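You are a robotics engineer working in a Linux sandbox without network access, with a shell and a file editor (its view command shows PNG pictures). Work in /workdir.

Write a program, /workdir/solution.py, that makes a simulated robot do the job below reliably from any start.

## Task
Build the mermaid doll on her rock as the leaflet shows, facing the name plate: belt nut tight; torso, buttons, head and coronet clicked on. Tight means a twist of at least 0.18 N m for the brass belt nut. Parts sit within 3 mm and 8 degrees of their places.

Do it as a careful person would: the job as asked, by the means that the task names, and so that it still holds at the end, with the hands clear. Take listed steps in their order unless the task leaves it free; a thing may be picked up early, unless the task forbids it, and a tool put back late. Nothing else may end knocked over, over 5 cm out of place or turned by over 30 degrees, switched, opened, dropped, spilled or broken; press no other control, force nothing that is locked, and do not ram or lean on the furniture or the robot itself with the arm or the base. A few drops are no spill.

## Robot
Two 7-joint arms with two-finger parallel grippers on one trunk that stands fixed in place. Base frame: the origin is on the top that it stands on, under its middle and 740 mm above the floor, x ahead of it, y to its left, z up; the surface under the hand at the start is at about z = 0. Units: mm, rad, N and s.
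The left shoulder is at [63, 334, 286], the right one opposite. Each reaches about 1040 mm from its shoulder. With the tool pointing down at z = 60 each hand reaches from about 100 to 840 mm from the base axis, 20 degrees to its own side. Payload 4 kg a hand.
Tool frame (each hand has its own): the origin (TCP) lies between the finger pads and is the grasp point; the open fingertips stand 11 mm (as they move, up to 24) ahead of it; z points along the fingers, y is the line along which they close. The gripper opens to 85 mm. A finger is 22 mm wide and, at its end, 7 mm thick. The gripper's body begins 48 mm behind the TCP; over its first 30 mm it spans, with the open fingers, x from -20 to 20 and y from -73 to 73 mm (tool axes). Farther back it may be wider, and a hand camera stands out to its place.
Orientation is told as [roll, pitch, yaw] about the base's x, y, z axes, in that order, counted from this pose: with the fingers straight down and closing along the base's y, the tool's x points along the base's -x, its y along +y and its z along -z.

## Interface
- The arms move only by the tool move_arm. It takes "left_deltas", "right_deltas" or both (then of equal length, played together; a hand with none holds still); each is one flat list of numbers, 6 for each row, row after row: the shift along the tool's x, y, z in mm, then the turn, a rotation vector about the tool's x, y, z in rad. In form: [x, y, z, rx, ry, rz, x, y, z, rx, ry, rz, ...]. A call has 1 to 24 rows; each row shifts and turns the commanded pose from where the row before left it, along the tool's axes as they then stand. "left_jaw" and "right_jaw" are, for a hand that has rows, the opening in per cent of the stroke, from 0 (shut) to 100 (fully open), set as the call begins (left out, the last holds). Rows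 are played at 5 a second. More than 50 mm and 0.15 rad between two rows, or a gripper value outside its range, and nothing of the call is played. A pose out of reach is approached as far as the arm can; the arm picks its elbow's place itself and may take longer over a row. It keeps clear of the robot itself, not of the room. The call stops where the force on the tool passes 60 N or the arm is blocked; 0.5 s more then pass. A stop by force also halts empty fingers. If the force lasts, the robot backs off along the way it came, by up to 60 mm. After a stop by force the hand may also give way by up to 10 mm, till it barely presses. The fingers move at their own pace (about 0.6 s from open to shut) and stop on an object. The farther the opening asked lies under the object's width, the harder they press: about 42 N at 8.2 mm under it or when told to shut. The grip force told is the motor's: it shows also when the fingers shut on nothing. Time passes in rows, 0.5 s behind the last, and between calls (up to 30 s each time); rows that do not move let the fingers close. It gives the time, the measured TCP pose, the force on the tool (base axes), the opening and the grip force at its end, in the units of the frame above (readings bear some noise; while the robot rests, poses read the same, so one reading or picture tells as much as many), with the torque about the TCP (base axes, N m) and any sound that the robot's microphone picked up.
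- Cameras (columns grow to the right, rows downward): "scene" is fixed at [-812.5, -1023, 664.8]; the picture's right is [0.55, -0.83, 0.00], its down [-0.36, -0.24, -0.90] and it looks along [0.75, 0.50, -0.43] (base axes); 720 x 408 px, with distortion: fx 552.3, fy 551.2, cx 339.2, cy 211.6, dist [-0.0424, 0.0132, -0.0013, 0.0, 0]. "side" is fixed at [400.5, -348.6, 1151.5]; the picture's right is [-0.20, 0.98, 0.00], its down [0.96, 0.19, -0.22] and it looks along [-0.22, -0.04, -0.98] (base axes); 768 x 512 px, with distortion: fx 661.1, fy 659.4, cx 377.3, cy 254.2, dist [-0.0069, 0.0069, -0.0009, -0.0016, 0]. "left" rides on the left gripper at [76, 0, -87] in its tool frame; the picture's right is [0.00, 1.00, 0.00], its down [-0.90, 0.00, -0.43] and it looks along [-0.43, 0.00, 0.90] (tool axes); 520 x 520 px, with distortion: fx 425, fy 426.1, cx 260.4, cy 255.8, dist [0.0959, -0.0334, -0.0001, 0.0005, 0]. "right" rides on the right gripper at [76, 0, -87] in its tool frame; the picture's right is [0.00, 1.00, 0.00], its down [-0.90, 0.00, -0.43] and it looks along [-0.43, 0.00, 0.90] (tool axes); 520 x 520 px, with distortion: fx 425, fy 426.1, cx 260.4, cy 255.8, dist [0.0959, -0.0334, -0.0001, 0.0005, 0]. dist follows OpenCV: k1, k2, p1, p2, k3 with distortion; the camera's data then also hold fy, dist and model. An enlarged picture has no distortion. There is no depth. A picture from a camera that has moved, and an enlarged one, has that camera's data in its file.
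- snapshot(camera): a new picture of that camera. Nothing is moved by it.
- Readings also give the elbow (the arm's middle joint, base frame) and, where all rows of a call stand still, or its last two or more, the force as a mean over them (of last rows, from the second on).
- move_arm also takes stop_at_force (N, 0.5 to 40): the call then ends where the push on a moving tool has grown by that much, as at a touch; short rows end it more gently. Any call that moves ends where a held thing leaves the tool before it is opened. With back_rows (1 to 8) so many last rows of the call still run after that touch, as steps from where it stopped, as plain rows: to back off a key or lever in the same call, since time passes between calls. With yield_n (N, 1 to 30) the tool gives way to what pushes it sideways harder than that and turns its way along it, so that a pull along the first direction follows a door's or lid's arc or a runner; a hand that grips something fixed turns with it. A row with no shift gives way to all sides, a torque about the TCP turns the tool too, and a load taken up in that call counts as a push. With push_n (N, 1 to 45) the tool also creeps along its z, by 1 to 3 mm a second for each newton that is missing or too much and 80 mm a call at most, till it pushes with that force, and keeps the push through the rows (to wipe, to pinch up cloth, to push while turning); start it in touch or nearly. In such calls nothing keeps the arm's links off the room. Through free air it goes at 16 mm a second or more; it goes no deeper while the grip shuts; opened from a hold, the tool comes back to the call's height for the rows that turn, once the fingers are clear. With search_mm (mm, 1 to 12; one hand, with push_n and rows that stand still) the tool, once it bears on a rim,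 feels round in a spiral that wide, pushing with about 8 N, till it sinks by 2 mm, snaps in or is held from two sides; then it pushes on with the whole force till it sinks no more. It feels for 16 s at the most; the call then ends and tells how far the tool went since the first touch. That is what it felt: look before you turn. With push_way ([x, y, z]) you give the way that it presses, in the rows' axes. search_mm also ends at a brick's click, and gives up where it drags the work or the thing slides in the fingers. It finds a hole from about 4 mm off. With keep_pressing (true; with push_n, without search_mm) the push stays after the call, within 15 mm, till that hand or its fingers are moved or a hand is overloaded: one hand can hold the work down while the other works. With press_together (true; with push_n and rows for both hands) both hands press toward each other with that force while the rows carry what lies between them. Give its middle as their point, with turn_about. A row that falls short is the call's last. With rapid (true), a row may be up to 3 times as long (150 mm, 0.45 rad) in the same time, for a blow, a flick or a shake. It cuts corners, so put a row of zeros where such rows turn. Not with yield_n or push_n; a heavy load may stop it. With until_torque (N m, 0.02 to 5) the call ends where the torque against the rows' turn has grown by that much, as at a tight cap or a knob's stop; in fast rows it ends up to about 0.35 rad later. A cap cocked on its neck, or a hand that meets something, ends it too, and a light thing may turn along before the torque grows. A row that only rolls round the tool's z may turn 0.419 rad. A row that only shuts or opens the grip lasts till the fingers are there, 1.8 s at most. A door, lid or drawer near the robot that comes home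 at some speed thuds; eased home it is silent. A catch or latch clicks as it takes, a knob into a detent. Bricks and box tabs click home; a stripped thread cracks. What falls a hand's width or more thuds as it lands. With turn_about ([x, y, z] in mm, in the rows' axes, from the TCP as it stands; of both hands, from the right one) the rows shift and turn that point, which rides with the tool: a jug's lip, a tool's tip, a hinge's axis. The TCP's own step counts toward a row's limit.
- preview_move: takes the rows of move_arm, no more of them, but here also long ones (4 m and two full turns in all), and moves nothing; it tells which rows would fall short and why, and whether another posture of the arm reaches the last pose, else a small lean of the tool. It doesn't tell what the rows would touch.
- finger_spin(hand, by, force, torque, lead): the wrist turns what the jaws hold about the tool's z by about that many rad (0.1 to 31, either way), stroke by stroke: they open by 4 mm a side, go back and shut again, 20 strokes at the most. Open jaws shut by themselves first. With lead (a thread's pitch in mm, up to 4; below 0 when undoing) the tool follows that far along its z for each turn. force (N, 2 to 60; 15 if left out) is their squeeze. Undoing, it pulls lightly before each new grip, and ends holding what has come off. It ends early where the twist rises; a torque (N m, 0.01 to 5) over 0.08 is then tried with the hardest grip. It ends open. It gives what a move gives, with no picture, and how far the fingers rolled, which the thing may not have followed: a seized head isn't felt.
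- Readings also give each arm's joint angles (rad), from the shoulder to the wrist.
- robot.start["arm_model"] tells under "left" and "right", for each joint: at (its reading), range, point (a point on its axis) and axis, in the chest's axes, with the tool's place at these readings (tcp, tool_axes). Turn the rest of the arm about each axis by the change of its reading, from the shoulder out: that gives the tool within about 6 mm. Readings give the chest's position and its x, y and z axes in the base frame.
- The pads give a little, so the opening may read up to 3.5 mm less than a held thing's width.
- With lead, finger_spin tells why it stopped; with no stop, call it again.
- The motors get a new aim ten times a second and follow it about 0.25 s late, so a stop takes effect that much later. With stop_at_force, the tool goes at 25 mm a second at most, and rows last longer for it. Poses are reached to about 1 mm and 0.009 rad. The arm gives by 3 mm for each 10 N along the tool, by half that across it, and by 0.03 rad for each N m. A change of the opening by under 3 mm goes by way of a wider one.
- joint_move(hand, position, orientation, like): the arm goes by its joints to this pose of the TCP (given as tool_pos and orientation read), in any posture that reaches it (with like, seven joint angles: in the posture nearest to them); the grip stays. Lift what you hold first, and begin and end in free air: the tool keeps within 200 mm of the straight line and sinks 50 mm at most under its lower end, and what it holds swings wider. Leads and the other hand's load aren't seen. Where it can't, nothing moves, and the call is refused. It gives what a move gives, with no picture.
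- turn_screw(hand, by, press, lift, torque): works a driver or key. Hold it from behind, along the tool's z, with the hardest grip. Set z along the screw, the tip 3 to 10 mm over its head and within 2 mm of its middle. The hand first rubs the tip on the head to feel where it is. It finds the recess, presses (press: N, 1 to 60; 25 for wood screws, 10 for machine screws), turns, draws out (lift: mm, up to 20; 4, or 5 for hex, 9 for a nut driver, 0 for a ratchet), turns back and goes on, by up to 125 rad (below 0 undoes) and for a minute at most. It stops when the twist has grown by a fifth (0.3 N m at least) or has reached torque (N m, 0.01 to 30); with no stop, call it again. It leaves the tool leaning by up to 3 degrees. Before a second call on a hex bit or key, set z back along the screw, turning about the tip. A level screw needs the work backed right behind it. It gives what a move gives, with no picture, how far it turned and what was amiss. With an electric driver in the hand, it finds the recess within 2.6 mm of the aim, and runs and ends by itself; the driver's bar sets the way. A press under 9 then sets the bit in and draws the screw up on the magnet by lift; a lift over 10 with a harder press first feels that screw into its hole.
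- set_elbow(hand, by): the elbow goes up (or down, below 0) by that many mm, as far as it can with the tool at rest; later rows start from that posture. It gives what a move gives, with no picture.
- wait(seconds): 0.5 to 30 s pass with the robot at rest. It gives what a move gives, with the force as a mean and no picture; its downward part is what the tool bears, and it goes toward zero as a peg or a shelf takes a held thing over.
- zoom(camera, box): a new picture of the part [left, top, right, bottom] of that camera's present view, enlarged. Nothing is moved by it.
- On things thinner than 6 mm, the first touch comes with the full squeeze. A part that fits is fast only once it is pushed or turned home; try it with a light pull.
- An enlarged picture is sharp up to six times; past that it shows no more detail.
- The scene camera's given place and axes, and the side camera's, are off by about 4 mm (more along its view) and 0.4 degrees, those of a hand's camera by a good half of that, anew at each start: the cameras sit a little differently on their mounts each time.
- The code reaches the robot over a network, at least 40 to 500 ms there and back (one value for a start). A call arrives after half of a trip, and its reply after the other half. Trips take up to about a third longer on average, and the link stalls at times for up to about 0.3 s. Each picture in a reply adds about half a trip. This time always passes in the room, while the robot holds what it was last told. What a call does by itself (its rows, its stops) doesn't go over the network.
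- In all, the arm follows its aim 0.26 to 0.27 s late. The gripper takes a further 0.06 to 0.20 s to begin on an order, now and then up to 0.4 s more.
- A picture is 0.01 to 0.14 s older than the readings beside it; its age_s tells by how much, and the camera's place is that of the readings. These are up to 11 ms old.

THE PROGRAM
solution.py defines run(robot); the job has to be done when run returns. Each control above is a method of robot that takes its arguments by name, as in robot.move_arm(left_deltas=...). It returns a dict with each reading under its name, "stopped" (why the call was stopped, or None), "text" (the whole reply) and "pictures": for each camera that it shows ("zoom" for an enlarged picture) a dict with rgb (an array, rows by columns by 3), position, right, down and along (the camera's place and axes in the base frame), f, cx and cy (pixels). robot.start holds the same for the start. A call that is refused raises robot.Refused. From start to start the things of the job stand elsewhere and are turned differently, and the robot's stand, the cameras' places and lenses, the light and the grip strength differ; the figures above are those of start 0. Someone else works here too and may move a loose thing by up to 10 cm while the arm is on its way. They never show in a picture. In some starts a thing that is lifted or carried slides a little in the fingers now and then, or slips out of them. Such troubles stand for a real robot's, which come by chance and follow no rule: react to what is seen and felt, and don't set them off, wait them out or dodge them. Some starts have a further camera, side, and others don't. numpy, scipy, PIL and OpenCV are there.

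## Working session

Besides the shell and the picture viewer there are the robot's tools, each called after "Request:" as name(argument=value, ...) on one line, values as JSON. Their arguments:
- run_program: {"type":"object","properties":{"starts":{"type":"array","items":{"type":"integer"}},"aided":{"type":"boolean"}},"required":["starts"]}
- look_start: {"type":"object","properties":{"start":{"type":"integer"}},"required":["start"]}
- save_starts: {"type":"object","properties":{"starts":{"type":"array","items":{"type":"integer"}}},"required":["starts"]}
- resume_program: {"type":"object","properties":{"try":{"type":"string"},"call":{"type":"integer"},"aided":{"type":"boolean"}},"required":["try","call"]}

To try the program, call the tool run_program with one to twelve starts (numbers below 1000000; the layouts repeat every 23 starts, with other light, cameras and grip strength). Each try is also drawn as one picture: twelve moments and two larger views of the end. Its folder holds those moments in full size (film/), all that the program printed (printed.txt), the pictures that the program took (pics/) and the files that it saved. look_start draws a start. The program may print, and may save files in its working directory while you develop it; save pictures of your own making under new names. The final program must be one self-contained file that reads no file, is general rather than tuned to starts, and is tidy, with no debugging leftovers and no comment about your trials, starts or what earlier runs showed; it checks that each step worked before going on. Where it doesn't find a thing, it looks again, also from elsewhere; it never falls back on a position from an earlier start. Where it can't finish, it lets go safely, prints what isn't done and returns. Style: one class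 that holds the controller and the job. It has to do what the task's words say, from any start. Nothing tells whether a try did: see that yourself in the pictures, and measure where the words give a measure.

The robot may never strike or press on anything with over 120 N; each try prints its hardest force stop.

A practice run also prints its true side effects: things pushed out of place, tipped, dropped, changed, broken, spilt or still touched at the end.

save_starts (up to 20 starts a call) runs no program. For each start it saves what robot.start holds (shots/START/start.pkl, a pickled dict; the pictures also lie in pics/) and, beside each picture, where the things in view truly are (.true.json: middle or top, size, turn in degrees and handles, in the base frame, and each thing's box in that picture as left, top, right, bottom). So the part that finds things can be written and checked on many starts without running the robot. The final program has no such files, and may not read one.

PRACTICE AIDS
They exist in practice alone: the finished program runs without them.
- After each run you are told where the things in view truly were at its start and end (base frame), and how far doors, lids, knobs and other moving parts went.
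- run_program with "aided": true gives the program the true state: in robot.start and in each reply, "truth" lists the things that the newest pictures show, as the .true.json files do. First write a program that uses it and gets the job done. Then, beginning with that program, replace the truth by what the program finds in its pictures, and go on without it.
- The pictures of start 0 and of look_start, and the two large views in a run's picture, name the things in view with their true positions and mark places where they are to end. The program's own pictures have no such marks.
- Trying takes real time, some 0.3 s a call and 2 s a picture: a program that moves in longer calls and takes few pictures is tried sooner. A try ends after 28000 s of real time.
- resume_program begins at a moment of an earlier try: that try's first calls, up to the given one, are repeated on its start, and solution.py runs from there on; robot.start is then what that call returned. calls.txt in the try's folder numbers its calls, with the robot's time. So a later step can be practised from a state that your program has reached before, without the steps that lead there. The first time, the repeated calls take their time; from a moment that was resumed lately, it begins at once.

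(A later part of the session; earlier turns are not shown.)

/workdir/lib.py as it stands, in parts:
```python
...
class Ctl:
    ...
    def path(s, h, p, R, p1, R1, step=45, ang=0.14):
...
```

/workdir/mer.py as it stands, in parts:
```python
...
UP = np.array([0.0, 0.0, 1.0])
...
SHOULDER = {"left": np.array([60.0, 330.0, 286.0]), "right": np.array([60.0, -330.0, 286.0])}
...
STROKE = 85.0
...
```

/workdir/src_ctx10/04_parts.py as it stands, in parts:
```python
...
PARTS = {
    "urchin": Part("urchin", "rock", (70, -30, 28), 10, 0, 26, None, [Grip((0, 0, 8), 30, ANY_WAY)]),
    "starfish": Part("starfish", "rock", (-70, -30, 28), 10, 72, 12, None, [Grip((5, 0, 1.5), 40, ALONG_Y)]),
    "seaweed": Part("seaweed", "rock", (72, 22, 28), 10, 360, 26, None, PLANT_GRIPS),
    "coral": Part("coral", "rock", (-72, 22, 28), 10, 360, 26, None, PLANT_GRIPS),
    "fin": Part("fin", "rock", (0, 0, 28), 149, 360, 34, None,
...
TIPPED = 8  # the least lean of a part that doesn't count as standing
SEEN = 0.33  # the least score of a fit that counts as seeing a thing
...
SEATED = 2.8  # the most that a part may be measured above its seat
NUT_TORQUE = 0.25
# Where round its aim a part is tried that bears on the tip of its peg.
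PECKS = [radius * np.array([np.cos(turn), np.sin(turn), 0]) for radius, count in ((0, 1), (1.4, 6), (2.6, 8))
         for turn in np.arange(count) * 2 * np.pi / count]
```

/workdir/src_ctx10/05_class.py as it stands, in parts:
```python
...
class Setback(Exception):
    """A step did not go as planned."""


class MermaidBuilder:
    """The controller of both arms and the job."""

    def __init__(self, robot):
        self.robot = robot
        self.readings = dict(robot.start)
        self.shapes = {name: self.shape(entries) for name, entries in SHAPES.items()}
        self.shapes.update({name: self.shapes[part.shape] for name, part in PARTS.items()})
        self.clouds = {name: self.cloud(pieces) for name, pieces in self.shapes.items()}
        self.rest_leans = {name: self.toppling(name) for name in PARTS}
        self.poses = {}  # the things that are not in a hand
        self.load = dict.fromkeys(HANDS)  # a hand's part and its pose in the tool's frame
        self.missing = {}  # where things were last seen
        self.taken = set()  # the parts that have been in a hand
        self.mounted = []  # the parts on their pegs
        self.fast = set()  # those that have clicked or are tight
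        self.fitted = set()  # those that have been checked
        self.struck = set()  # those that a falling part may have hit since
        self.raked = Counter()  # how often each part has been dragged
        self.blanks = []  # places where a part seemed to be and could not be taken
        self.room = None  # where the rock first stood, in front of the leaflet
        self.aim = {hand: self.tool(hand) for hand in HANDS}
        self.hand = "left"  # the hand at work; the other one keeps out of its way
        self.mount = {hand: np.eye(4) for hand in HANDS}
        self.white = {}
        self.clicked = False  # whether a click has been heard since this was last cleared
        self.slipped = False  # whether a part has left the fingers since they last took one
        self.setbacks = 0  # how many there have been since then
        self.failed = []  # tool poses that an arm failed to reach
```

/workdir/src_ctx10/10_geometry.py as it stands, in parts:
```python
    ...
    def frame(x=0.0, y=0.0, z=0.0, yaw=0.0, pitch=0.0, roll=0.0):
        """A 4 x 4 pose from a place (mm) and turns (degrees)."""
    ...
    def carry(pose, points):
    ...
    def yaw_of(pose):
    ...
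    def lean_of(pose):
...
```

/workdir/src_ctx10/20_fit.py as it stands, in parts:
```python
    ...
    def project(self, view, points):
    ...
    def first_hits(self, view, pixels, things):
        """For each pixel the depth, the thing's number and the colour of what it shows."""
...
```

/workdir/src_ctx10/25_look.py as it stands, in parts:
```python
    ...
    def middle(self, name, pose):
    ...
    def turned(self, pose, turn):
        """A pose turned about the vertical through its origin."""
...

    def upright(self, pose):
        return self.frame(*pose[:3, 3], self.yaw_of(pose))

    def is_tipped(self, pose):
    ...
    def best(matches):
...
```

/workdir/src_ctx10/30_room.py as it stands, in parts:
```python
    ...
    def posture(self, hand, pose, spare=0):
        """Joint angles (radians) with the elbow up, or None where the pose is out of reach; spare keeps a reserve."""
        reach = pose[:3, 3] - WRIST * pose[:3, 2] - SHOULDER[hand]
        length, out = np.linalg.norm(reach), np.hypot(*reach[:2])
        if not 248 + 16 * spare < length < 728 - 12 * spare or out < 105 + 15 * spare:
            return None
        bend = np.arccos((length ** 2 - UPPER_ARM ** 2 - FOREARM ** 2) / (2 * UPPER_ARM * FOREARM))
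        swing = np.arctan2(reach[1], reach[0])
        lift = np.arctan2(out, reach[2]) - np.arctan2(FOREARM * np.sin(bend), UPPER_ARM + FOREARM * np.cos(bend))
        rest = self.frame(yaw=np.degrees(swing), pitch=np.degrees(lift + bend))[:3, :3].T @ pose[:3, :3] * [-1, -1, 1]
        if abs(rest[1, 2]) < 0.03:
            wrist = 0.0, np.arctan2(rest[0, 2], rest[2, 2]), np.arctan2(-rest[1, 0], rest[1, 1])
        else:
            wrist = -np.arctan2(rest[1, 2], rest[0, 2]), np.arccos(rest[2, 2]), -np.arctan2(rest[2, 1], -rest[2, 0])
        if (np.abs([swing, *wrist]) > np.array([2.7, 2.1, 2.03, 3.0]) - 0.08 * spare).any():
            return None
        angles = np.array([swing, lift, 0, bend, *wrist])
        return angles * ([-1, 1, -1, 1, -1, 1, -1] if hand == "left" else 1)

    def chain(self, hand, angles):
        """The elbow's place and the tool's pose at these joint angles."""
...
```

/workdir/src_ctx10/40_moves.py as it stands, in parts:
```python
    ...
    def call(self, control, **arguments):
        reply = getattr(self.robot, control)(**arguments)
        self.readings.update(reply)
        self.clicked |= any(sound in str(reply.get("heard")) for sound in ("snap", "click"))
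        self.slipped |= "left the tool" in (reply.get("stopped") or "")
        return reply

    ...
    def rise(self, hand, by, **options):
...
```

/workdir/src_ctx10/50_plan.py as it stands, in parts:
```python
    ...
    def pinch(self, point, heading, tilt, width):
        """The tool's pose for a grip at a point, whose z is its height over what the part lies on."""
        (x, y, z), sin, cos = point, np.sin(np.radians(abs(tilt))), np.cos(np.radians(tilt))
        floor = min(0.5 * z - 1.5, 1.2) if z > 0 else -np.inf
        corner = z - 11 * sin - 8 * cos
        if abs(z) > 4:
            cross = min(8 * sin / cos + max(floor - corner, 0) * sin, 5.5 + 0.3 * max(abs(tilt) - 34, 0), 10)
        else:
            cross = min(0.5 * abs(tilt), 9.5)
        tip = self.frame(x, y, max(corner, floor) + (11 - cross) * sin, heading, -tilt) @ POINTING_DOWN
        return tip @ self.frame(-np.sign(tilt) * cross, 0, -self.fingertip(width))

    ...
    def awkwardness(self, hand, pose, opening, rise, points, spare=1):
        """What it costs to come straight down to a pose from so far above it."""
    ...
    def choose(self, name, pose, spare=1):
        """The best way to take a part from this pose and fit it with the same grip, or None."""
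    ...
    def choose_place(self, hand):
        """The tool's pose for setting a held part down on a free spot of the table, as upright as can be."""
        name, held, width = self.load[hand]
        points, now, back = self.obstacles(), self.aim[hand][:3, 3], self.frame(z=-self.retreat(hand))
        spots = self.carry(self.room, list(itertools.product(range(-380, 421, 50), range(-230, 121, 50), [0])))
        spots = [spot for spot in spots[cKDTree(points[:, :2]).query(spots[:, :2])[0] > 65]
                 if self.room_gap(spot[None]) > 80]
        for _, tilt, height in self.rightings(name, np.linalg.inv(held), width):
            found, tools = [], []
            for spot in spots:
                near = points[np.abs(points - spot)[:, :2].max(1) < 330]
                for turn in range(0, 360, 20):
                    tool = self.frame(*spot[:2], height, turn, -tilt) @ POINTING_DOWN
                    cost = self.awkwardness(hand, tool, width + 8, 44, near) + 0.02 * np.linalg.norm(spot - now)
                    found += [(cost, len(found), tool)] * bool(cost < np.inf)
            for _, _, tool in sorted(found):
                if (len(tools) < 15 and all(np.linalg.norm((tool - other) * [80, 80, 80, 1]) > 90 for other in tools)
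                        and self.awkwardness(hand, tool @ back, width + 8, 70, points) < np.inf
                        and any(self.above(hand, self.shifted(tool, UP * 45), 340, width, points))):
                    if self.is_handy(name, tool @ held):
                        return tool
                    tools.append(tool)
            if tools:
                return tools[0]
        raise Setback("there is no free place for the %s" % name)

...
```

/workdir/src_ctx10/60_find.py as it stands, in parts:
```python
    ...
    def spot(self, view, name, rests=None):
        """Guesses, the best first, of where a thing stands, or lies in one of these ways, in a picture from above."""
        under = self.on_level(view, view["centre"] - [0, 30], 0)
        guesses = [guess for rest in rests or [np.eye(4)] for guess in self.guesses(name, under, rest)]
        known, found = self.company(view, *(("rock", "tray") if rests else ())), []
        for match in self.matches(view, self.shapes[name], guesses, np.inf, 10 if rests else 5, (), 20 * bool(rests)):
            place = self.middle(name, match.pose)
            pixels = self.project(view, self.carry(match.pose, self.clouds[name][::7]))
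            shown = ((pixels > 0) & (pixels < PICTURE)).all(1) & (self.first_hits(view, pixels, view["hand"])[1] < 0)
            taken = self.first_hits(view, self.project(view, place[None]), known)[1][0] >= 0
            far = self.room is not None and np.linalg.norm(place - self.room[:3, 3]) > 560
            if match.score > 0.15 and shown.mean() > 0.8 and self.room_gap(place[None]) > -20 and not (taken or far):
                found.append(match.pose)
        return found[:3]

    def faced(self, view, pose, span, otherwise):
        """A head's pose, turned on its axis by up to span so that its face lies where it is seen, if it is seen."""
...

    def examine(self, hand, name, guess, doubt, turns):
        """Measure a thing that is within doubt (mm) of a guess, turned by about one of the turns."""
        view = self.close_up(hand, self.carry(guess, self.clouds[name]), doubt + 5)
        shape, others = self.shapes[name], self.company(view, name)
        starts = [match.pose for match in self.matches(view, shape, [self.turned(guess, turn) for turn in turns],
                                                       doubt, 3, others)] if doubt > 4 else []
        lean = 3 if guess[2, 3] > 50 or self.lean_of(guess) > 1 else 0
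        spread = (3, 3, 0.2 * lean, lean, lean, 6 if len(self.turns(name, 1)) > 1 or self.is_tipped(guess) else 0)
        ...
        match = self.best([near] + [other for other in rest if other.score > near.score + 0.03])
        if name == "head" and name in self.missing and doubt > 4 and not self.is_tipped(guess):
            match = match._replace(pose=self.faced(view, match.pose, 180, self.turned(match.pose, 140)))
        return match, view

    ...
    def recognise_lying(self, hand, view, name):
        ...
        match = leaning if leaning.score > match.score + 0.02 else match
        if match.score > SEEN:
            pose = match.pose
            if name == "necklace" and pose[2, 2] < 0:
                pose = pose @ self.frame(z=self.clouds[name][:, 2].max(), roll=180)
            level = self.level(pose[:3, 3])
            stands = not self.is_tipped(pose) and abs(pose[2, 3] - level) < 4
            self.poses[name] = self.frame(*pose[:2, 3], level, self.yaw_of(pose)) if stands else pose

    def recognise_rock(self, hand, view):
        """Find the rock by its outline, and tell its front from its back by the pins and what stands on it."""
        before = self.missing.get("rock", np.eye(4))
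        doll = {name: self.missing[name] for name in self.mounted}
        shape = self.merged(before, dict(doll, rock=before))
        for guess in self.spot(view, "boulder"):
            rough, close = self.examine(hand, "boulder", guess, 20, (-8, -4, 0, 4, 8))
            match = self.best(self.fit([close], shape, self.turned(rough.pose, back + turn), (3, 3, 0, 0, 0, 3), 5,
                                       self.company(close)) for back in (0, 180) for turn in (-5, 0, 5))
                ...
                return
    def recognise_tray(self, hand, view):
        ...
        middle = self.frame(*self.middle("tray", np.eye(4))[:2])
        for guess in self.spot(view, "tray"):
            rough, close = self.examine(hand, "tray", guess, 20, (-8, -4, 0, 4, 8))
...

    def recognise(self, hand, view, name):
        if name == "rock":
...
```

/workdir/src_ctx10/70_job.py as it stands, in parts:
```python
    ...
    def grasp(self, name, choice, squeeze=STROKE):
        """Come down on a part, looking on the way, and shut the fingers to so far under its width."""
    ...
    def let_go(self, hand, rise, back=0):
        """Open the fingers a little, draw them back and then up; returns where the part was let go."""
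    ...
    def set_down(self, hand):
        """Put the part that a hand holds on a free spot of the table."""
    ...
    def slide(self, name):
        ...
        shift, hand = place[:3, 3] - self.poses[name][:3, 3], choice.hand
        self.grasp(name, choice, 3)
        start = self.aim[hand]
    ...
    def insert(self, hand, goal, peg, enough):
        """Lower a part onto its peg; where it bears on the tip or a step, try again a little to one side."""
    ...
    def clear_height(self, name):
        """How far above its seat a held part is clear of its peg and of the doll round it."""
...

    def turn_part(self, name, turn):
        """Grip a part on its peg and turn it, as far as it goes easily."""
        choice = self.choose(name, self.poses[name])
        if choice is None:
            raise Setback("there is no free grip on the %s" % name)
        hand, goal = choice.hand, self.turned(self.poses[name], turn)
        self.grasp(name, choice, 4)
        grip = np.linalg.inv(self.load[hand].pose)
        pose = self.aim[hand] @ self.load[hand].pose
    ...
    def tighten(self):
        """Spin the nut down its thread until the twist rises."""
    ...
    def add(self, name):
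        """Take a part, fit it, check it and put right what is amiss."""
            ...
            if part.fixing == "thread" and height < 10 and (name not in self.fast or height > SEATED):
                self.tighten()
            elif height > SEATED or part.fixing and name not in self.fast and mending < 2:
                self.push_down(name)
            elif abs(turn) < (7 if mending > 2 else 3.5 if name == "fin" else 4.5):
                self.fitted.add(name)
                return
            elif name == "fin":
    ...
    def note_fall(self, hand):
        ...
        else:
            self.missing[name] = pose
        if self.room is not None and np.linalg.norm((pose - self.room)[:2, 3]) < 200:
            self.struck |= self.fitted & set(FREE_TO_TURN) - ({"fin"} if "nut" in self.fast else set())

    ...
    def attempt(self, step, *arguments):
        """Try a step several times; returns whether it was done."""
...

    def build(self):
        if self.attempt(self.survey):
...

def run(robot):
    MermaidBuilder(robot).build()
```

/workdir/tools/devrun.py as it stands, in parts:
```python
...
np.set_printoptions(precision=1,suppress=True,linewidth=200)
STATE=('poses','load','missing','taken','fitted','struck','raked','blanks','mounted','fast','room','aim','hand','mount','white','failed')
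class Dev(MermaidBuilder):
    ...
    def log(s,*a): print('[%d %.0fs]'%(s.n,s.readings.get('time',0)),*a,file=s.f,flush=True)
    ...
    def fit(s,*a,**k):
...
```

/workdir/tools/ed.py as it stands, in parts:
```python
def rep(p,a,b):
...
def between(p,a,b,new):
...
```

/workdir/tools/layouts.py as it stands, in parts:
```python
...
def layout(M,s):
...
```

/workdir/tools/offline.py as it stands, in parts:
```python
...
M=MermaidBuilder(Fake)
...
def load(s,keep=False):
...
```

```bash
cd /workdir/tools; grep -h "recognise tray" ../runs/027_*/log.txt | cut -c1-100; ../ld 027_start233 '== necklace' 2>/dev/null | head -5; cd ..; ./lc 027_start233 '== necklace' | cut -c1-150 | head -24; cd tools; cat > postcheck.py <<'EOF'
from vv import *
np.set_printoptions(precision=1,suppress=True,linewidth=200)
def near(hand,q):
    e,T=M.chain(hand,q); w=M.carry(T,[0,0,-WRIST]); P=np.vstack([np.linspace(SHOULDER[hand],e,30),np.linspace(e,w,30),np.linspace(w,T[:3,3],30)])
    d=np.hypot(P[:,0],P[:,1]); k=d.argmin(); return d[k],k//30,P[k]
print('fail',near('left',np.array([1.8,1.3,-0.6,0.8,0.9,2.,0.4])),near('left',np.array([2,1.2,0,0.8,0.5,1.8,0.6])))
R=[]
for f in glob.glob('/workdir/runs/02[67]_*/v/*.pkl'):
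    d=pickle.load(open(f,'rb')); h=d['hand']; q=M.posture(h,d['state']['aim'][h])
    if q is not None: R.append((*near(h,q),h,np.degrees(q[0]),f[14:],d['tag']))
R.sort(key=lambda r:r[0]); seen=set()
for r in R:
    key=(r[5][:12],r[6],r[1])
    if key not in seen and len(seen)<30: seen.add(key); print('%.0f'%r[0],r[1],r[2],r[3],'%.0f'%r[4],r[5],r[6])
EOF
python3 postcheck.py; grep -l "robot's body" ../runs/02[567]_*/log.txt
```

```text
[20 67s]  recognise tray False [73.7 73.6 56.  46.9 56.1 73.5]
[35 91s]  recognise tray True [39.7 39.4 55.2  2.3 16.2  2.1]
[30 68s]  recognise tray False [71.  70.8 53.5 41.2 51.8 70.7]
[44 86s]  recognise tray True [41.8 41.9 48.7  1.5 17.3  1.8]
[28 61s]  recognise tray False [69.2 69.1 51.6 40.5 50.9 69.1]
[42 79s]  recognise tray True [42.5 42.4 50.6  2.  17.4  1.7]
[20 73s]  recognise tray False [71.9 71.9 55.5 45.9 55.2 72.1]
[35 103s]  recognise tray True [43.3  4.7 55.2  1.4 17.9  1.5]
[505 1374s]  recognise tray False [30.8 30.8 18.   1.2 18.6  0.6]
[509 1390s]  recognise tray False [30.8 30.8 18.   1.2 18.6  0.6]
[515 1400s]  recognise tray False [33.2  5.1 19.1  2.4 19.7  1.2]
[518 1416s]  recognise tray False [33.2  5.1 19.1  2.4 19.7  1.2]
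[520 1420s]  recognise tray False [33.2  5.1 19.1  2.4 19.7  1.2]
[522 1424s]  recognise tray False [33.2  5.1 19.1  2.4 19.7  1.2]
[528 1431s]  recognise tray True [33.8 34.8 20.7  0.7 20.8  1.4]
[534 1449s]  recognise tray True [39.3 37.8 22.1  1.7 47.8  1.3]
[541 1461s]  recognise tray False [31.7  4.5 18.5  1.8 19.1  0.6]
[545 1477s]  recognise tray False [31.7  4.5 18.5  1.8 19.1  0.6]
[550 1486s]  recognise tray False [11.6 33.2 17.3  1.6 16.4  1.9]
[553 1500s]  recognise tray False [11.6 33.2 17.3  1.6 16.4  1.9]
[555 1504s]  recognise tray False [11.6 33.2 17.3  1.6 16.4  1.9]
[557 1509s]  recognise tray False [11.6 33.2 17.3  1.6 16.4  1.9]
[561 1516s]  recognise tray True [33.9 36.8 20.9  0.7 21.1  1.4]
[567 1529s]  recognise tray True [39.2 39.  22.1  1.7 47.3  1.4]
[574 1542s]  recognise tray False [31.2  4.8 18.4  1.7 18.9  0.7]
[578 1558s]  recognise tray False [31.2  4.8 18.4  1.7 18.9  0.7]
[584 1567s]  recognise tray True [32.6 34.5 19.8  1.3 19.2  2.4]
[591 1589s]  recognise tray True [46.3 46.3 26.4  1.8 47.6  1.5]
[602 1611s]  recognise tray False [30.5  4.7 18.4  1.7 19.1  0.7]
[606 1630s]  recognise tray False [30.5  4.7 18.4  1.7 19.1  0.7]
[610 1640s]  recognise tray True [ 5.1 33.1 19.8  1.3 19.2  2.7]
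[620 1672s]  recognise tray False [ 1.3 19.2  2.7  0.1  1.5  0.8]
[624 1681s]  recognise tray True [46.2 46.2 27.7  1.9 50.   1.7]
[632 1693s]  recognise tray False [31.9  5.  18.6  1.2 19.1  0.7]
[636 1712s]  recognise tray False [31.9  5.  18.6  1.2 19.1  0.7]
[641 1721s]  recognise tray False [33.5 33.5 17.5  1.8 16.6  2.1]
[644 1734s]  recognise tray False [33.5 33.5 17.5  1.8 16.6  2.1]
[646 1738s]  recognise tray False [33.5 33.5 17.5  1.8 16.6  2.1]
[648 1742s]  recognise tray False [33.5 33.5 17.5  1.8 16.6  2.1]
[652 1749s]  recognise tray True [34.9  5.3 20.9  1.4 20.7  0.8]
[28 64s]  recognise tray False [71.1 71.1 53.7 41.3 52.5 71.2]
[43 86s]  recognise tray True [33.5 33.7 14.1  1.4 52.3  1.4]
[20 54s]  recognise tray False [72.5 72.5 57.4 47.7 56.4 72.4]
[35 76s]  recognise tray True [33.  32.4 14.   1.3 50.6  1.4]
[20 65s]  recognise tray False [70.8 70.8 55.5 46.3 54.9 70.7]
[35 87s]  recognise tray True [39.2 39.4 17.6  1.9 56.1  2. ]
[20 59s]  recognise tray False [68.  67.9 54.1 45.4 53.4 68. ]
[35 85s]  recognise tray True [29.8 19.9 49.9  1.3 12.7  1.2]
[20 62s]  recognise tray False [70.6 70.5 54.9 45.3 53.8 70.5]
[35 90s]  recognise tray True [38.  38.5 55.4  1.8 16.1  1.7]
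[20 63s]  recognise tray False [70.  70.1 56.4 47.  55.7 70. ]
[35 85s]  recognise tray True [33.1 33.  14.   1.4 51.4  1.3]
[30 70s]  recognise tray False [69.8 69.5 52.  40.4 51.2 69.9]
[45 92s]  recognise tray True [30.1 29.8 12.7  1.5 48.1  1.7]
[21 60s]  recognise tray False [71.7 71.7 57.  47.7 56.2 71.8]
[36 87s]  recognise tray True [41.4  6.2 17.3  1.2 56.5  1.2]
[492 1344s] == necklace real 2201 cpu 118
[492 1344s] grasp necklace left cost 24 tilt 12 w 27 lean 0
[497 1360s] examine #175 l necklace 0.74 [100.2 -78.4 8. ] -125 d [0.7 0.3 0 0 0 0.2]
[499 1365s] examine #176 l necklace 0.00 [101.2 -77.9 8. ] -125 d [-1. 0.5 0 0 0 0.3]
[499 1365s] Setback: the necklace is not where it was.
[501 1372s] == necklace real 2225 cpu 119
[501 1372s] search ('tray',)
[504 1374s] examine #178 l tray 0.33 [160.3 -85.4 0 ] 145 d [ 2.8 1.1 0 0 0 0.8]
[505 1374s] examine #179 l tray 0.31 [ 139.5 -115. 0 ] 145 d [ 2.8 2.7 0 0 0 0.8]
[505 1374s] recognise tray False [30.8 30.8 18. 1.2 18.6 0.6]
[509 1390s] recognise tray False [30.8 30.8 18. 1.2 18.6 0.6]
[513 1400s] examine #182 l tray 0.34 [174.2 -82.8 0 ] -35 d [-3.8 1.4 0 0 0 0.8]
[514 1400s] examine #183 l tray 0.33 [ 152.6 -113.3 0 ] -35 d [ 0.2 -6.3 0 0 0 0.8]
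[515 1400s] examine #184 l tray 0.33 [ 138.8 -115.1 0 ] 145 d [-0.4 6.3 0 0 0 0.8]
[515 1400s] recognise tray False [33.2 5.1 19.1 2.4 19.7 1.2]
[518 1416s] recognise tray False [33.2 5.1 19.1 2.4 19.7 1.2]
[520 1420s] recognise tray False [33.2 5.1 19.1 2.4 19.7 1.2]
[522 1424s] recognise tray False [33.2 5.1 19.1 2.4 19.7 1.2]
[526 1431s] examine #189 l tray 0.34 [173.7 -83.1 0 ] -35 d [ 1.4 1.1 0 0 0 0.8]
[527 1431s] examine #190 l tray 0.34 [159.7 -84.9 0 ] 145 d [-1.5 -1. 0 0 0 0.8]
[528 1431s] examine #191 l tray 0.34 [ 152.3 -113.4 0 ] -35 d [-2.5 -4.1 0 0 0 0.9]
[528 1431s] recognise tray True [33.8 34.8 20.7 0.7 20.8 1.4]
[528 1431s] grasp necklace left cost 10 tilt -0 w 27 lean 0
[530 1444s] examine #192 l necklace 0.08 [179.5 -41. 8. ] 145 d [ 0 0.2 0 0 0 -0.3]
fail (np.float64(16.55516024328339), np.int64(0), array([-16.2,   3.2, 379.2])) (np.float64(82.771866298886), np.int64(0), array([-75.1,  34.9, 412.2]))
19 1 [ 19.3  -1.3 544. ] left 97 027_start232/v/046.pkl starfish
21 1 [ 20.6  -5.6 552.6] left 97 026_start1/v/153.pkl coronet
37 1 [ 37.3  -2.2 626.7] right 94 026_start6/v/093.pkl fin
41 1 [ 40.8  -5.1 541.5] left 93 027_start238/v/049.pkl seaweed
42 1 [ 41.8   0.9 548.6] left 93 026_start8/v/031.pkl seaweed
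49 1 [ 49.2  -1.6 545. ] right 92 026_start9/v/049.pkl purple tail section
50 1 [ 50.2  -2.2 539.8] left 92 026_start8/v/044.pkl coral
59 1 [ 59.3   3.  544.8] right 90 027_start251/v/064.pkl fin
60 1 [ 59.5  -1.8 673.9] left 90 026_start16/v/029.pkl starfish
60 0 [ 59.5   3.  543.2] right 90 027_start251/v/066.pkl fin
63 1 [ 63.2  -0.7 524. ] left 89 027_start238/v/059.pkl coral
66 1 [ 66.3   2.1 530.3] left 89 027_start250/v/063.pkl coral
70 0 [-64.4  28.3 407.6] left 112 027_start239/v/039.pkl urchin
73 1 [ 72.7   2.6 536.1] left 88 027_start230/v/071.pkl coral
80 1 [ 79.9   5.8 540.5] left 86 027_start230/v/048.pkl starfish
80 1 [ 80.    7.5 549.6] left 86 027_start241/v/205.pkl coronet
87 1 [ 87.2   6.1 552.4] left 85 026_start10/v/105.pkl head
87 0 [ 86.5  12.7 514.2] left 85 026_start10/v/104.pkl head
93 1 [ 92.6   6.5 565.3] left 84 027_start233/v/231.pkl necklace
95 1 [ 94.4  13.  551.8] left 84 027_start16/v/255.pkl coronet
96 1 [ 94.9  11.4 550.3] left 84 026_start16/v/087.pkl coronet
96 0 [ 95.8 -11.1 558.2] right 84 027_start16/v/081.pkl starfish
97 1 [ 96.1  -8.8 565.8] right 84 027_start16/v/079.pkl starfish
99 1 [ 98.4   9.1 525.1] left 83 027_start241/v/179.pkl necklace
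100 0 [100.   -7.3 529.6] right 83 027_start249/v/065.pkl fin
100 1 [ 99.5  12.8 567.4] left 83 027_start250/v/043.pkl starfish
100 0 [ 99.5  13.2 560.2] left 83 027_start250/v/045.pkl starfish
101 1 [100.5 -11.3 561. ] right 83 027_start249/v/064.pkl fin
115 1 [113.4  16.7 568.4] left 80 027_start244/v/208.pkl coronet
118 1 [116.3  19.7 535.1] left 80 027_start16/v/228.pkl necklace
../runs/027_start239/log.txt
```

```bash
cd /workdir; python3 - <<'EOF'
import sys; sys.path.insert(0,'tools')
from ed import *
# A: time bound
rep('src/04_parts.py','NUT_TORQUE = 0.25\n','NUT_TORQUE = 0.25\nPATIENCE = 2600  # the seconds after which the job is given up\n')
rep('src/04_parts.py','''    """A step did not go as planned."""
''','''    """A step did not go as planned."""


class Overdue(Exception):
    """The time allowed has run out."""
''')
rep('src/05_class.py','''        self.failed = []''','''        self.deadline = np.inf
        self.failed = []''')
rep('src/05_class.py','''        self.mounted = []  #''','''        self.fallen = set()  # those that have slipped out of it
        self.mounted = []  #''')
rep('src/40_moves.py','''        reply = getattr(self.robot, control)(**arguments)
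''','''        if self.readings["time"] > self.deadline:
            raise Overdue()
        reply = getattr(self.robot, control)(**arguments)
''')
between('src/70_job.py','    def build(self):','def run(robot)','''    def assemble(self):
        if self.attempt(self.survey):
            for name in PARTS:
                if not self.attempt(self.add, name):
                    break
                while self.struck:
                    self.attempt(self.add, self.struck.pop())

    def within(self, seconds, step, *arguments):
        """Do a step, but break it off after so many seconds; returns whether it came to its end."""
        self.deadline = self.readings["time"] + seconds
        try:
            step(*arguments)
        except Overdue:
            print("This takes too long.")
            return False
        return True

    def build(self):
        if not self.within(PATIENCE, self.assemble):
            self.within(30, self.recover)
        self.within(200, self.attempt, self.finish)
        left = [name for name in PARTS if name not in self.fitted]
        print("Not done: %s." % ", ".join(left) if left else "The mermaid is built.")


''')
# B, C: turning over
rep('src/70_job.py','''    def turn_part(self, name, turn):
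        """Grip a part on its peg and turn it, as far as it goes easily."""
        choice = self.choose(name, self.poses[name])
        if choice is None:
            raise Setback("there is no free grip on the %s" % name)
        hand, goal = choice.hand, self.turned(self.poses[name], turn)
        self.grasp(name, choice, 4)
        grip''','''    def grasp_on_peg(self, name, squeeze):
        choice = self.choose(name, self.poses[name])
        if choice is None:
            raise Setback("there is no free grip on the %s" % name)
        self.grasp(name, choice, squeeze)
        return choice.hand

    def take_off(self, name):
        """Take a part that has proved to be upside down off its peg, and set it down on the table."""
        hand = self.grasp_on_peg(name, STROKE)
        if self.rise(hand, self.clear_height(name) + 15, step=3, stop_at_force=4)["stopped"]:
            self.mounted.append(name)
            self.let_go(hand, PARTS[name].peg + 25)
            raise Setback("the %s does not come off" % name)
        self.fallen.discard(name)
        self.load[hand] = self.load[hand]._replace(pose=self.flipped(name, self.load[hand].pose))
        self.set_down(hand)

    def turn_part(self, name, turn):
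        """Grip a part on its peg and turn it, as far as it goes easily."""
        goal = self.turned(self.poses[name], turn)
        hand = self.grasp_on_peg(name, 4)
        grip''')
rep('src/70_job.py','''                self.tighten()
            elif height > SEATED or''','''                self.tighten()
                if height < SEATED and name not in self.fast:
                    self.take_off(name)
            elif name == "frill" and name in self.fallen and 2.1 < height < 4.5:
                self.take_off(name)
            elif height > SEATED or''')
rep('src/70_job.py','''            self.missing[name] = pose
        if self.room''','''            self.missing[name] = pose
            self.fallen.add(name)
        if self.room''')
rep('src/25_look.py','''    def upright(self, pose):''','''    def flipped(self, name, pose):
        """A part's pose with its ends changed over."""
        return pose @ self.frame(z=self.clouds[name][:, 2].max(), roll=180)

    def upright(self, pose):''')
# C, D: which end
rep('src/60_find.py','''    def examine(self, hand, name, guess, doubt, turns):''','''    def shows_underside(self, view, name, pose):
        """Whether the end that is the top at this pose shows the urchin's hole or the frill's flutes."""
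        radii, turn = np.arange(0, 7, 0.5) if name == "urchin" else np.arange(17, 23), np.radians(np.arange(0, 360, 2))
        rings = np.stack([np.outer(radii, of(turn)) for of in (np.cos, np.sin, np.zeros_like)], -1)
        pixels = self.project(view, self.carry(self.flipped(name, pose), rings)).astype(np.float32)
        grey = np.log(cv2.GaussianBlur(view["rgb"].mean(-1), (0, 0), 1.5) + 0.03)
        shades = cv2.remap(grey, pixels, None, cv2.INTER_LINEAR, borderMode=cv2.BORDER_REPLICATE)
        if name == "urchin":
            return np.percentile(shades[-3:], 10) - shades[:-3].min() > 0.45
        return np.linalg.norm(np.fft.rfft(shades.mean(0))[28:70]) > 1.08

    def right_end_up(self, view, name, pose):
        """This pose or the flipped one, for the parts whose ends differ in their faces rather than their outlines."""
        sight = view["pose"][:3, 3] - self.middle(name, pose)
        facing = pose[:3, 2] @ sight / np.linalg.norm(sight)
        if abs(facing) > 0.6 and (name == "urchin" or name == "frill" and name in self.taken):
            pose = pose if facing > 0 else self.flipped(name, pose)
            return self.flipped(name, pose) if self.shows_underside(view, name, pose) else pose
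        return pose

    def examine(self, hand, name, guess, doubt, turns):''')
rep('src/60_find.py','''        if name == "head" and name in self.missing and doubt > 4 and not self.is_tipped(guess):
            match = match._replace(pose=self.faced(view, match.pose, 180, self.turned(match.pose, 140)))
        return match, view''','''        if name in self.missing and doubt > 4:
            match = match._replace(pose=self.right_end_up(view, name, match.pose))
            if name == "head" and not self.is_tipped(guess):
                match = match._replace(pose=self.faced(view, match.pose, 180, self.turned(match.pose, 140)))
        return match, view''')
between('src/60_find.py','''        if match.score > SEEN:
            pose = match.pose
            if name == "necklace"''','    def recognise_rock','''        if match.score > SEEN:
            self.poses[name] = self.settled(views, name, match.pose)

    def settled(self, views, name, pose):
        """How a part lies whose outline fits this pose: which end is up, and whether it stands on a level."""
        likely = self.missing[name][:3, 2] if name in self.taken and name != "necklace" else UP
        if name in ("frill", "nut", "necklace") and pose[:3, 2] @ likely < 0:
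            pose = self.flipped(name, pose)
        for view in views[::-1]:
            pose = self.right_end_up(view, name, pose)
        x, y, z = self.middle(name, pose) - self.middle(name, self.frame(yaw=self.yaw_of(pose)))
        level = self.level([x, y, z])
        stands = self.lean_of(pose) < (25 if name == "urchin" else TIPPED) and abs(z - level) < 4.5
        return self.frame(x, y, level, self.yaw_of(pose)) if stands else pose

''')
# E: tray
rep('src/60_find.py','''            taken = self.first_hits(view, self.project(view, place[None]), known)[1][0] >= 0''',
'''            taken = name in PARTS and self.first_hits(view, self.project(view, place[None]), known)[1][0] >= 0''')
between('src/60_find.py','''        for guess in self.spot(view, "tray"):''','    def recognise(self','''        before = self.missing.get("tray")
        for guess in [before] * (before is not None) + self.spot(view, "tray"):
            rough, close = self.examine(hand, "tray", guess, 20, (-8, -4, 0, 4, 8))
            starts = [rough.pose @ middle @ self.frame(yaw=turn) @ np.linalg.inv(middle) for turn in (0, 90, 180, 270)]
            match = self.best(self.fit([close], shape, start, (3, 3, 0, 0, 0, 2), 6) for start in [guess] + starts)
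            if match.score > 0.9 * SEEN:
                self.poses["tray"] = match.pose
                if before is None or np.linalg.norm(match.pose - before) > 5:
                    self.poses.update({name: match.pose @ pose for name, pose in layout.items()})
                return

''')
# F: the post
rep('src/30_room.py','''        rest = self.frame(yaw=np.degrees(swing)''','''        if -swing * np.sign(SHOULDER[hand][1]) > (1.7 if lift < 1 else 1.42):  # the trunk is in the way
            return None
        rest = self.frame(yaw=np.degrees(swing)''')
rep('src/50_plan.py','''                    cost = self.awkwardness(hand, tool, width + 8, 44, near) + 0.02 * np.linalg.norm(spot - now)
''','''                    cost = self.awkwardness(hand, tool, width + 8, 44, near) + 0.02 * np.linalg.norm(spot - now)
                    cost += 0.1 * max(170 - spot[0], 0)
''')
# G: starfish
rep('src/50_plan.py','cross = min(0.5 * abs(tilt), 9.5)','cross = min(abs(tilt), 5.5 + abs(tilt) / 8, 9.5)')
rep('src/70_job.py','self.grasp(name, choice, 3)','self.grasp(name, choice, 3 if name == "fin" else 6)')
rep('tools/devrun.py',"STATE=('poses',","STATE=('fallen','poses',")
EOF
python3 build.py; grep -h -A7 "grasp starfish" runs/027_*/log.txt | grep -E "grasp starfish|jaws|load|Setback" | cut -c1-130 | head -70
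```

```text
[78 192s]  grasp starfish right cost 25 tilt -12 w 40 lean 0
[83 208s]  jaws 52: w 52.0 grip 0 dz 0.2 [ 0.6  0.4 -0.3]
[92 232s]  jaws -45: w 30.1 grip 36 dz 9.9 [ 1.6 -1.7 12.2]
[92 232s] Setback: the fingers did not shut on the starfish.
[93 235s]  jaws 39: w 39.4 grip 0 dz 11.8 [-0.4 -0.5 -0.6]
[107 285s]  grasp starfish left cost 21 tilt 34 w 40 lean 0 3
[113 304s]  jaws 37: w 39.3 grip 6 dz 1.3 [-1.1  0.2  3.8]
[114 304s]  load #41 0.69/0.65 [-0.6  0.5 -0.1  3.6  0.6  1.1] w 39.3 to seat 
[115 306s] Setback: a move was stopped: stopped in row 5 (left hand): the held thing left the tool; the commanded pose is now the 
[116 307s]  jaws 46: w 46.0 grip 0 dz 0.1 [-1.   0.1  0.4]
[126 341s]  grasp starfish right cost 30 tilt 12 w 40 lean 0
[130 356s]  jaws 52: w 52.6 grip 0 dz 0.5 [0.5 0.4 0.5]
[138 377s]  jaws -45: w 13.5 grip 36 dz 12.5 [ 1.  -0.2 13.8]
[138 377s] Setback: the fingers did not shut on the starfish.
[139 379s]  jaws 22: w 22.2 grip 0 dz 15.6 [0.  0.1 0. ]
[152 424s]  grasp starfish left cost 24 tilt 34 w 40 lean 0 3
[158 442s]  jaws 37: w 37.4 grip 2 dz 1.2 [0.2 0.  3.4]
[159 442s]  load #52 0.62/0.63 [-0.9 -1.   0.1 -0.7 -0.  -2.3] w 37.4 to seat 
[160 443s] Setback: a move was stopped: stopped in row 4 (left hand): the held thing left the tool; the commanded pose is now the 
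[161 445s]  jaws 46: w 45.9 grip 0 dz 0.1 [0.4 0.1 0.7]
[171 478s]  grasp starfish left cost 22 tilt 34 w 40 lean 0 3
[177 495s]  jaws 37: w 38.4 grip 5 dz 1.3 [ 0.5 -0.5  2.9]
[178 495s]  load #58 0.43/0.53 [-1.5  0.8  0.6  2.8  1.   1.4] w 38.4 to seat 
[179 497s] Setback: a move was stopped: stopped in row 4 (left hand): the held thing left the tool; the commanded pose is now the 
[180 498s]  jaws 46: w 46.0 grip 0 dz 0.0 [-0.4 -0.4 -0.5]
[190 531s]  grasp starfish right cost 22 tilt -38 w 40 lean 0 3
[194 548s]  jaws 52: w 52.0 grip 0 dz -0.1 [-0.7  0.6  0.1]
[203 572s]  jaws 37: w 37.4 grip 0 dz 0.7 [-0.3 -0.5  0.7]
[204 572s]  load #64 0.13/0.82 [ 2.9 -2.6  2.  -0.9  1.3  8. ] w 37.4 to seat 
[207 579s]  jaws 45: w 45.3 grip 0 dz -0.2 [ 0.  -0.6 -0.1]
[208 581s]  grasp starfish right cost 10 tilt -0 w 40 lean 0
[210 584s] Setback: the starfish is not where it was.
[211 586s]  jaws 61: w 61.1 grip 0 dz -0.1 [-0.3 -0.8 -0.5]
[213 589s]  jaws 85: w 85.0 grip 0 dz -0.2 [-0.3  0.2 -0.9]
[224 630s]  grasp starfish right cost 49 tilt 12 w 40 lean 0
[228 652s]  jaws 52: w 52.0 grip 0 dz -0.1 [-0.9  0.4  0.5]
[236 672s]  jaws -45: w 39.9 grip 41 dz 0.7 [-0.2  0.3  2.9]
[237 672s]  load #71 0.77/0.77 [-0.1  0.1 -0.1  0.4  0.3  0.3] w 39.9 to seat 
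[238 674s] Setback: a move was stopped: stopped in row 3 (right hand): the force on the tool changed by as much as was asked; the 
[252 722s]  grasp starfish right cost 23 tilt 30 w 40 lean 0
[254 741s]  jaws 52: w 52.2 grip 0 dz 0.1 [-0.1 -0.4 -0.7]
[263 767s]  jaws -45: w 40.0 grip 41 dz 0.7 [0.6 0.5 2.6]
[264 767s]  load #77 0.77/0.77 [ 0.1  0.1 -0.1  0.5  0.3  0. ] w 40.0 to seat 
[273 790s]  grasp starfish right cost 9 tilt -0 w 40 lean 0
[279 801s]  jaws -45: w 40.0 grip 40 dz 0.7 [ 0.2 -0.4  2.2]
[280 801s]  load #81 0.82/0.83 [ 0.7  0.2  0.  -0.3 -0.1 -0.3] w 40.0 to seat 
[287 811s]  load #84 0.87/0.87 [-0.  0.  0.  0. -0. -0.] w 40.0 to seat [ 0.3  0.5 21.9]
[89 184s]  grasp starfish left cost 17 tilt -12 w 40 lean 0
[93 193s]  jaws 52: w 52.4 grip 0 dz 0.0 [-1.2  0.2  0.3]
[101 212s]  jaws -45: w 34.5 grip 28 dz 5.6 [-0.3  1.8  9.7]
[101 212s] Setback: the fingers did not shut on the starfish.
[102 214s]  jaws 44: w 44.3 grip 0 dz 5.4 [0.1 0.2 0.5]
[115 251s]  grasp starfish left cost 32 tilt -12 w 40 lean 0
[120 270s]  jaws 52: w 52.7 grip 0 dz 0.3 [0.3 0.1 0.6]
[126 285s] Setback: the starfish is not where it was.
[127 287s]  jaws 62: w 62.4 grip 0 dz 0.3 [-0.1 -0.5  0.1]
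[140 326s]  grasp starfish left cost 21 tilt -12 w 40 lean 0
[145 346s]  jaws 52: w 52.3 grip 0 dz -0.2 [-0.8  0.3 -0.9]
[153 366s]  jaws -45: w 40.4 grip 29 dz 0.5 [-0.1  0.   0.4]
[154 366s]  load #50 0.72/0.74 [ 0.1 -0.3 -0.1 -0.7  0.1 -0.8] w 40.4 to seat 
[87 179s]  grasp starfish left cost 17 tilt -12 w 40 lean 0
[91 187s]  jaws 52: w 52.4 grip 0 dz -0.2 [ 0.2 -0.6 -0.3]
[99 206s]  jaws -45: w 39.7 grip 24 dz 0.7 [0.1 0.2 2.9]
[100 206s]  load #40 0.76/0.78 [-0.6  0.4 -0.1 -0.4 -0.1 -0.2] w 39.7 to seat 
[104 218s] Setback: a move was stopped: stopped (left hand): the held thing left the tool; the commanded pose is now the measured 
[112 236s]  grasp starfish left cost 19 tilt 12 w 40 lean 0
[118 252s]  jaws -45: w 39.9 grip 25 dz 0.6 [-0.1  0.   3.6]
[119 252s]  load #46 0.79/0.80 [-0.   0.4 -0.  -0.2  0.2  0.1] w 39.9 to seat 
[123 262s] Setback: a move was stopped: stopped (left hand): the held thing left the tool; the commanded pose is now the measured 
[124 263s]  jaws 9: w 10.0 grip 0 dz 138.0 [-0.3  0.2 -0.6]Traceback (most recent call last):
  File "<stdin>", line 5, in <module>
  File "/workdir/tools/ed.py", line 2, in rep
    p='/workdir/'+p; s=open(p).read(); assert s.count(a)==1,(p,s.count(a),a); open(p,'w').write(s.replace(a,b))
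                                              ^^^^^^^^^^^^^
AssertionError: ('/workdir/src/04_parts.py', 0, '    """A step did not go as planned."""\n')
```

```bash
ls -t /tmp/bash_jobs.$UID/ | head -3; ls /tmp/bash_jobs.$UID/$(ls -t /tmp/bash_jobs.$UID/ | sed -n 2p)
```

```text
ab9c5748b182
ab9c5748b182
```

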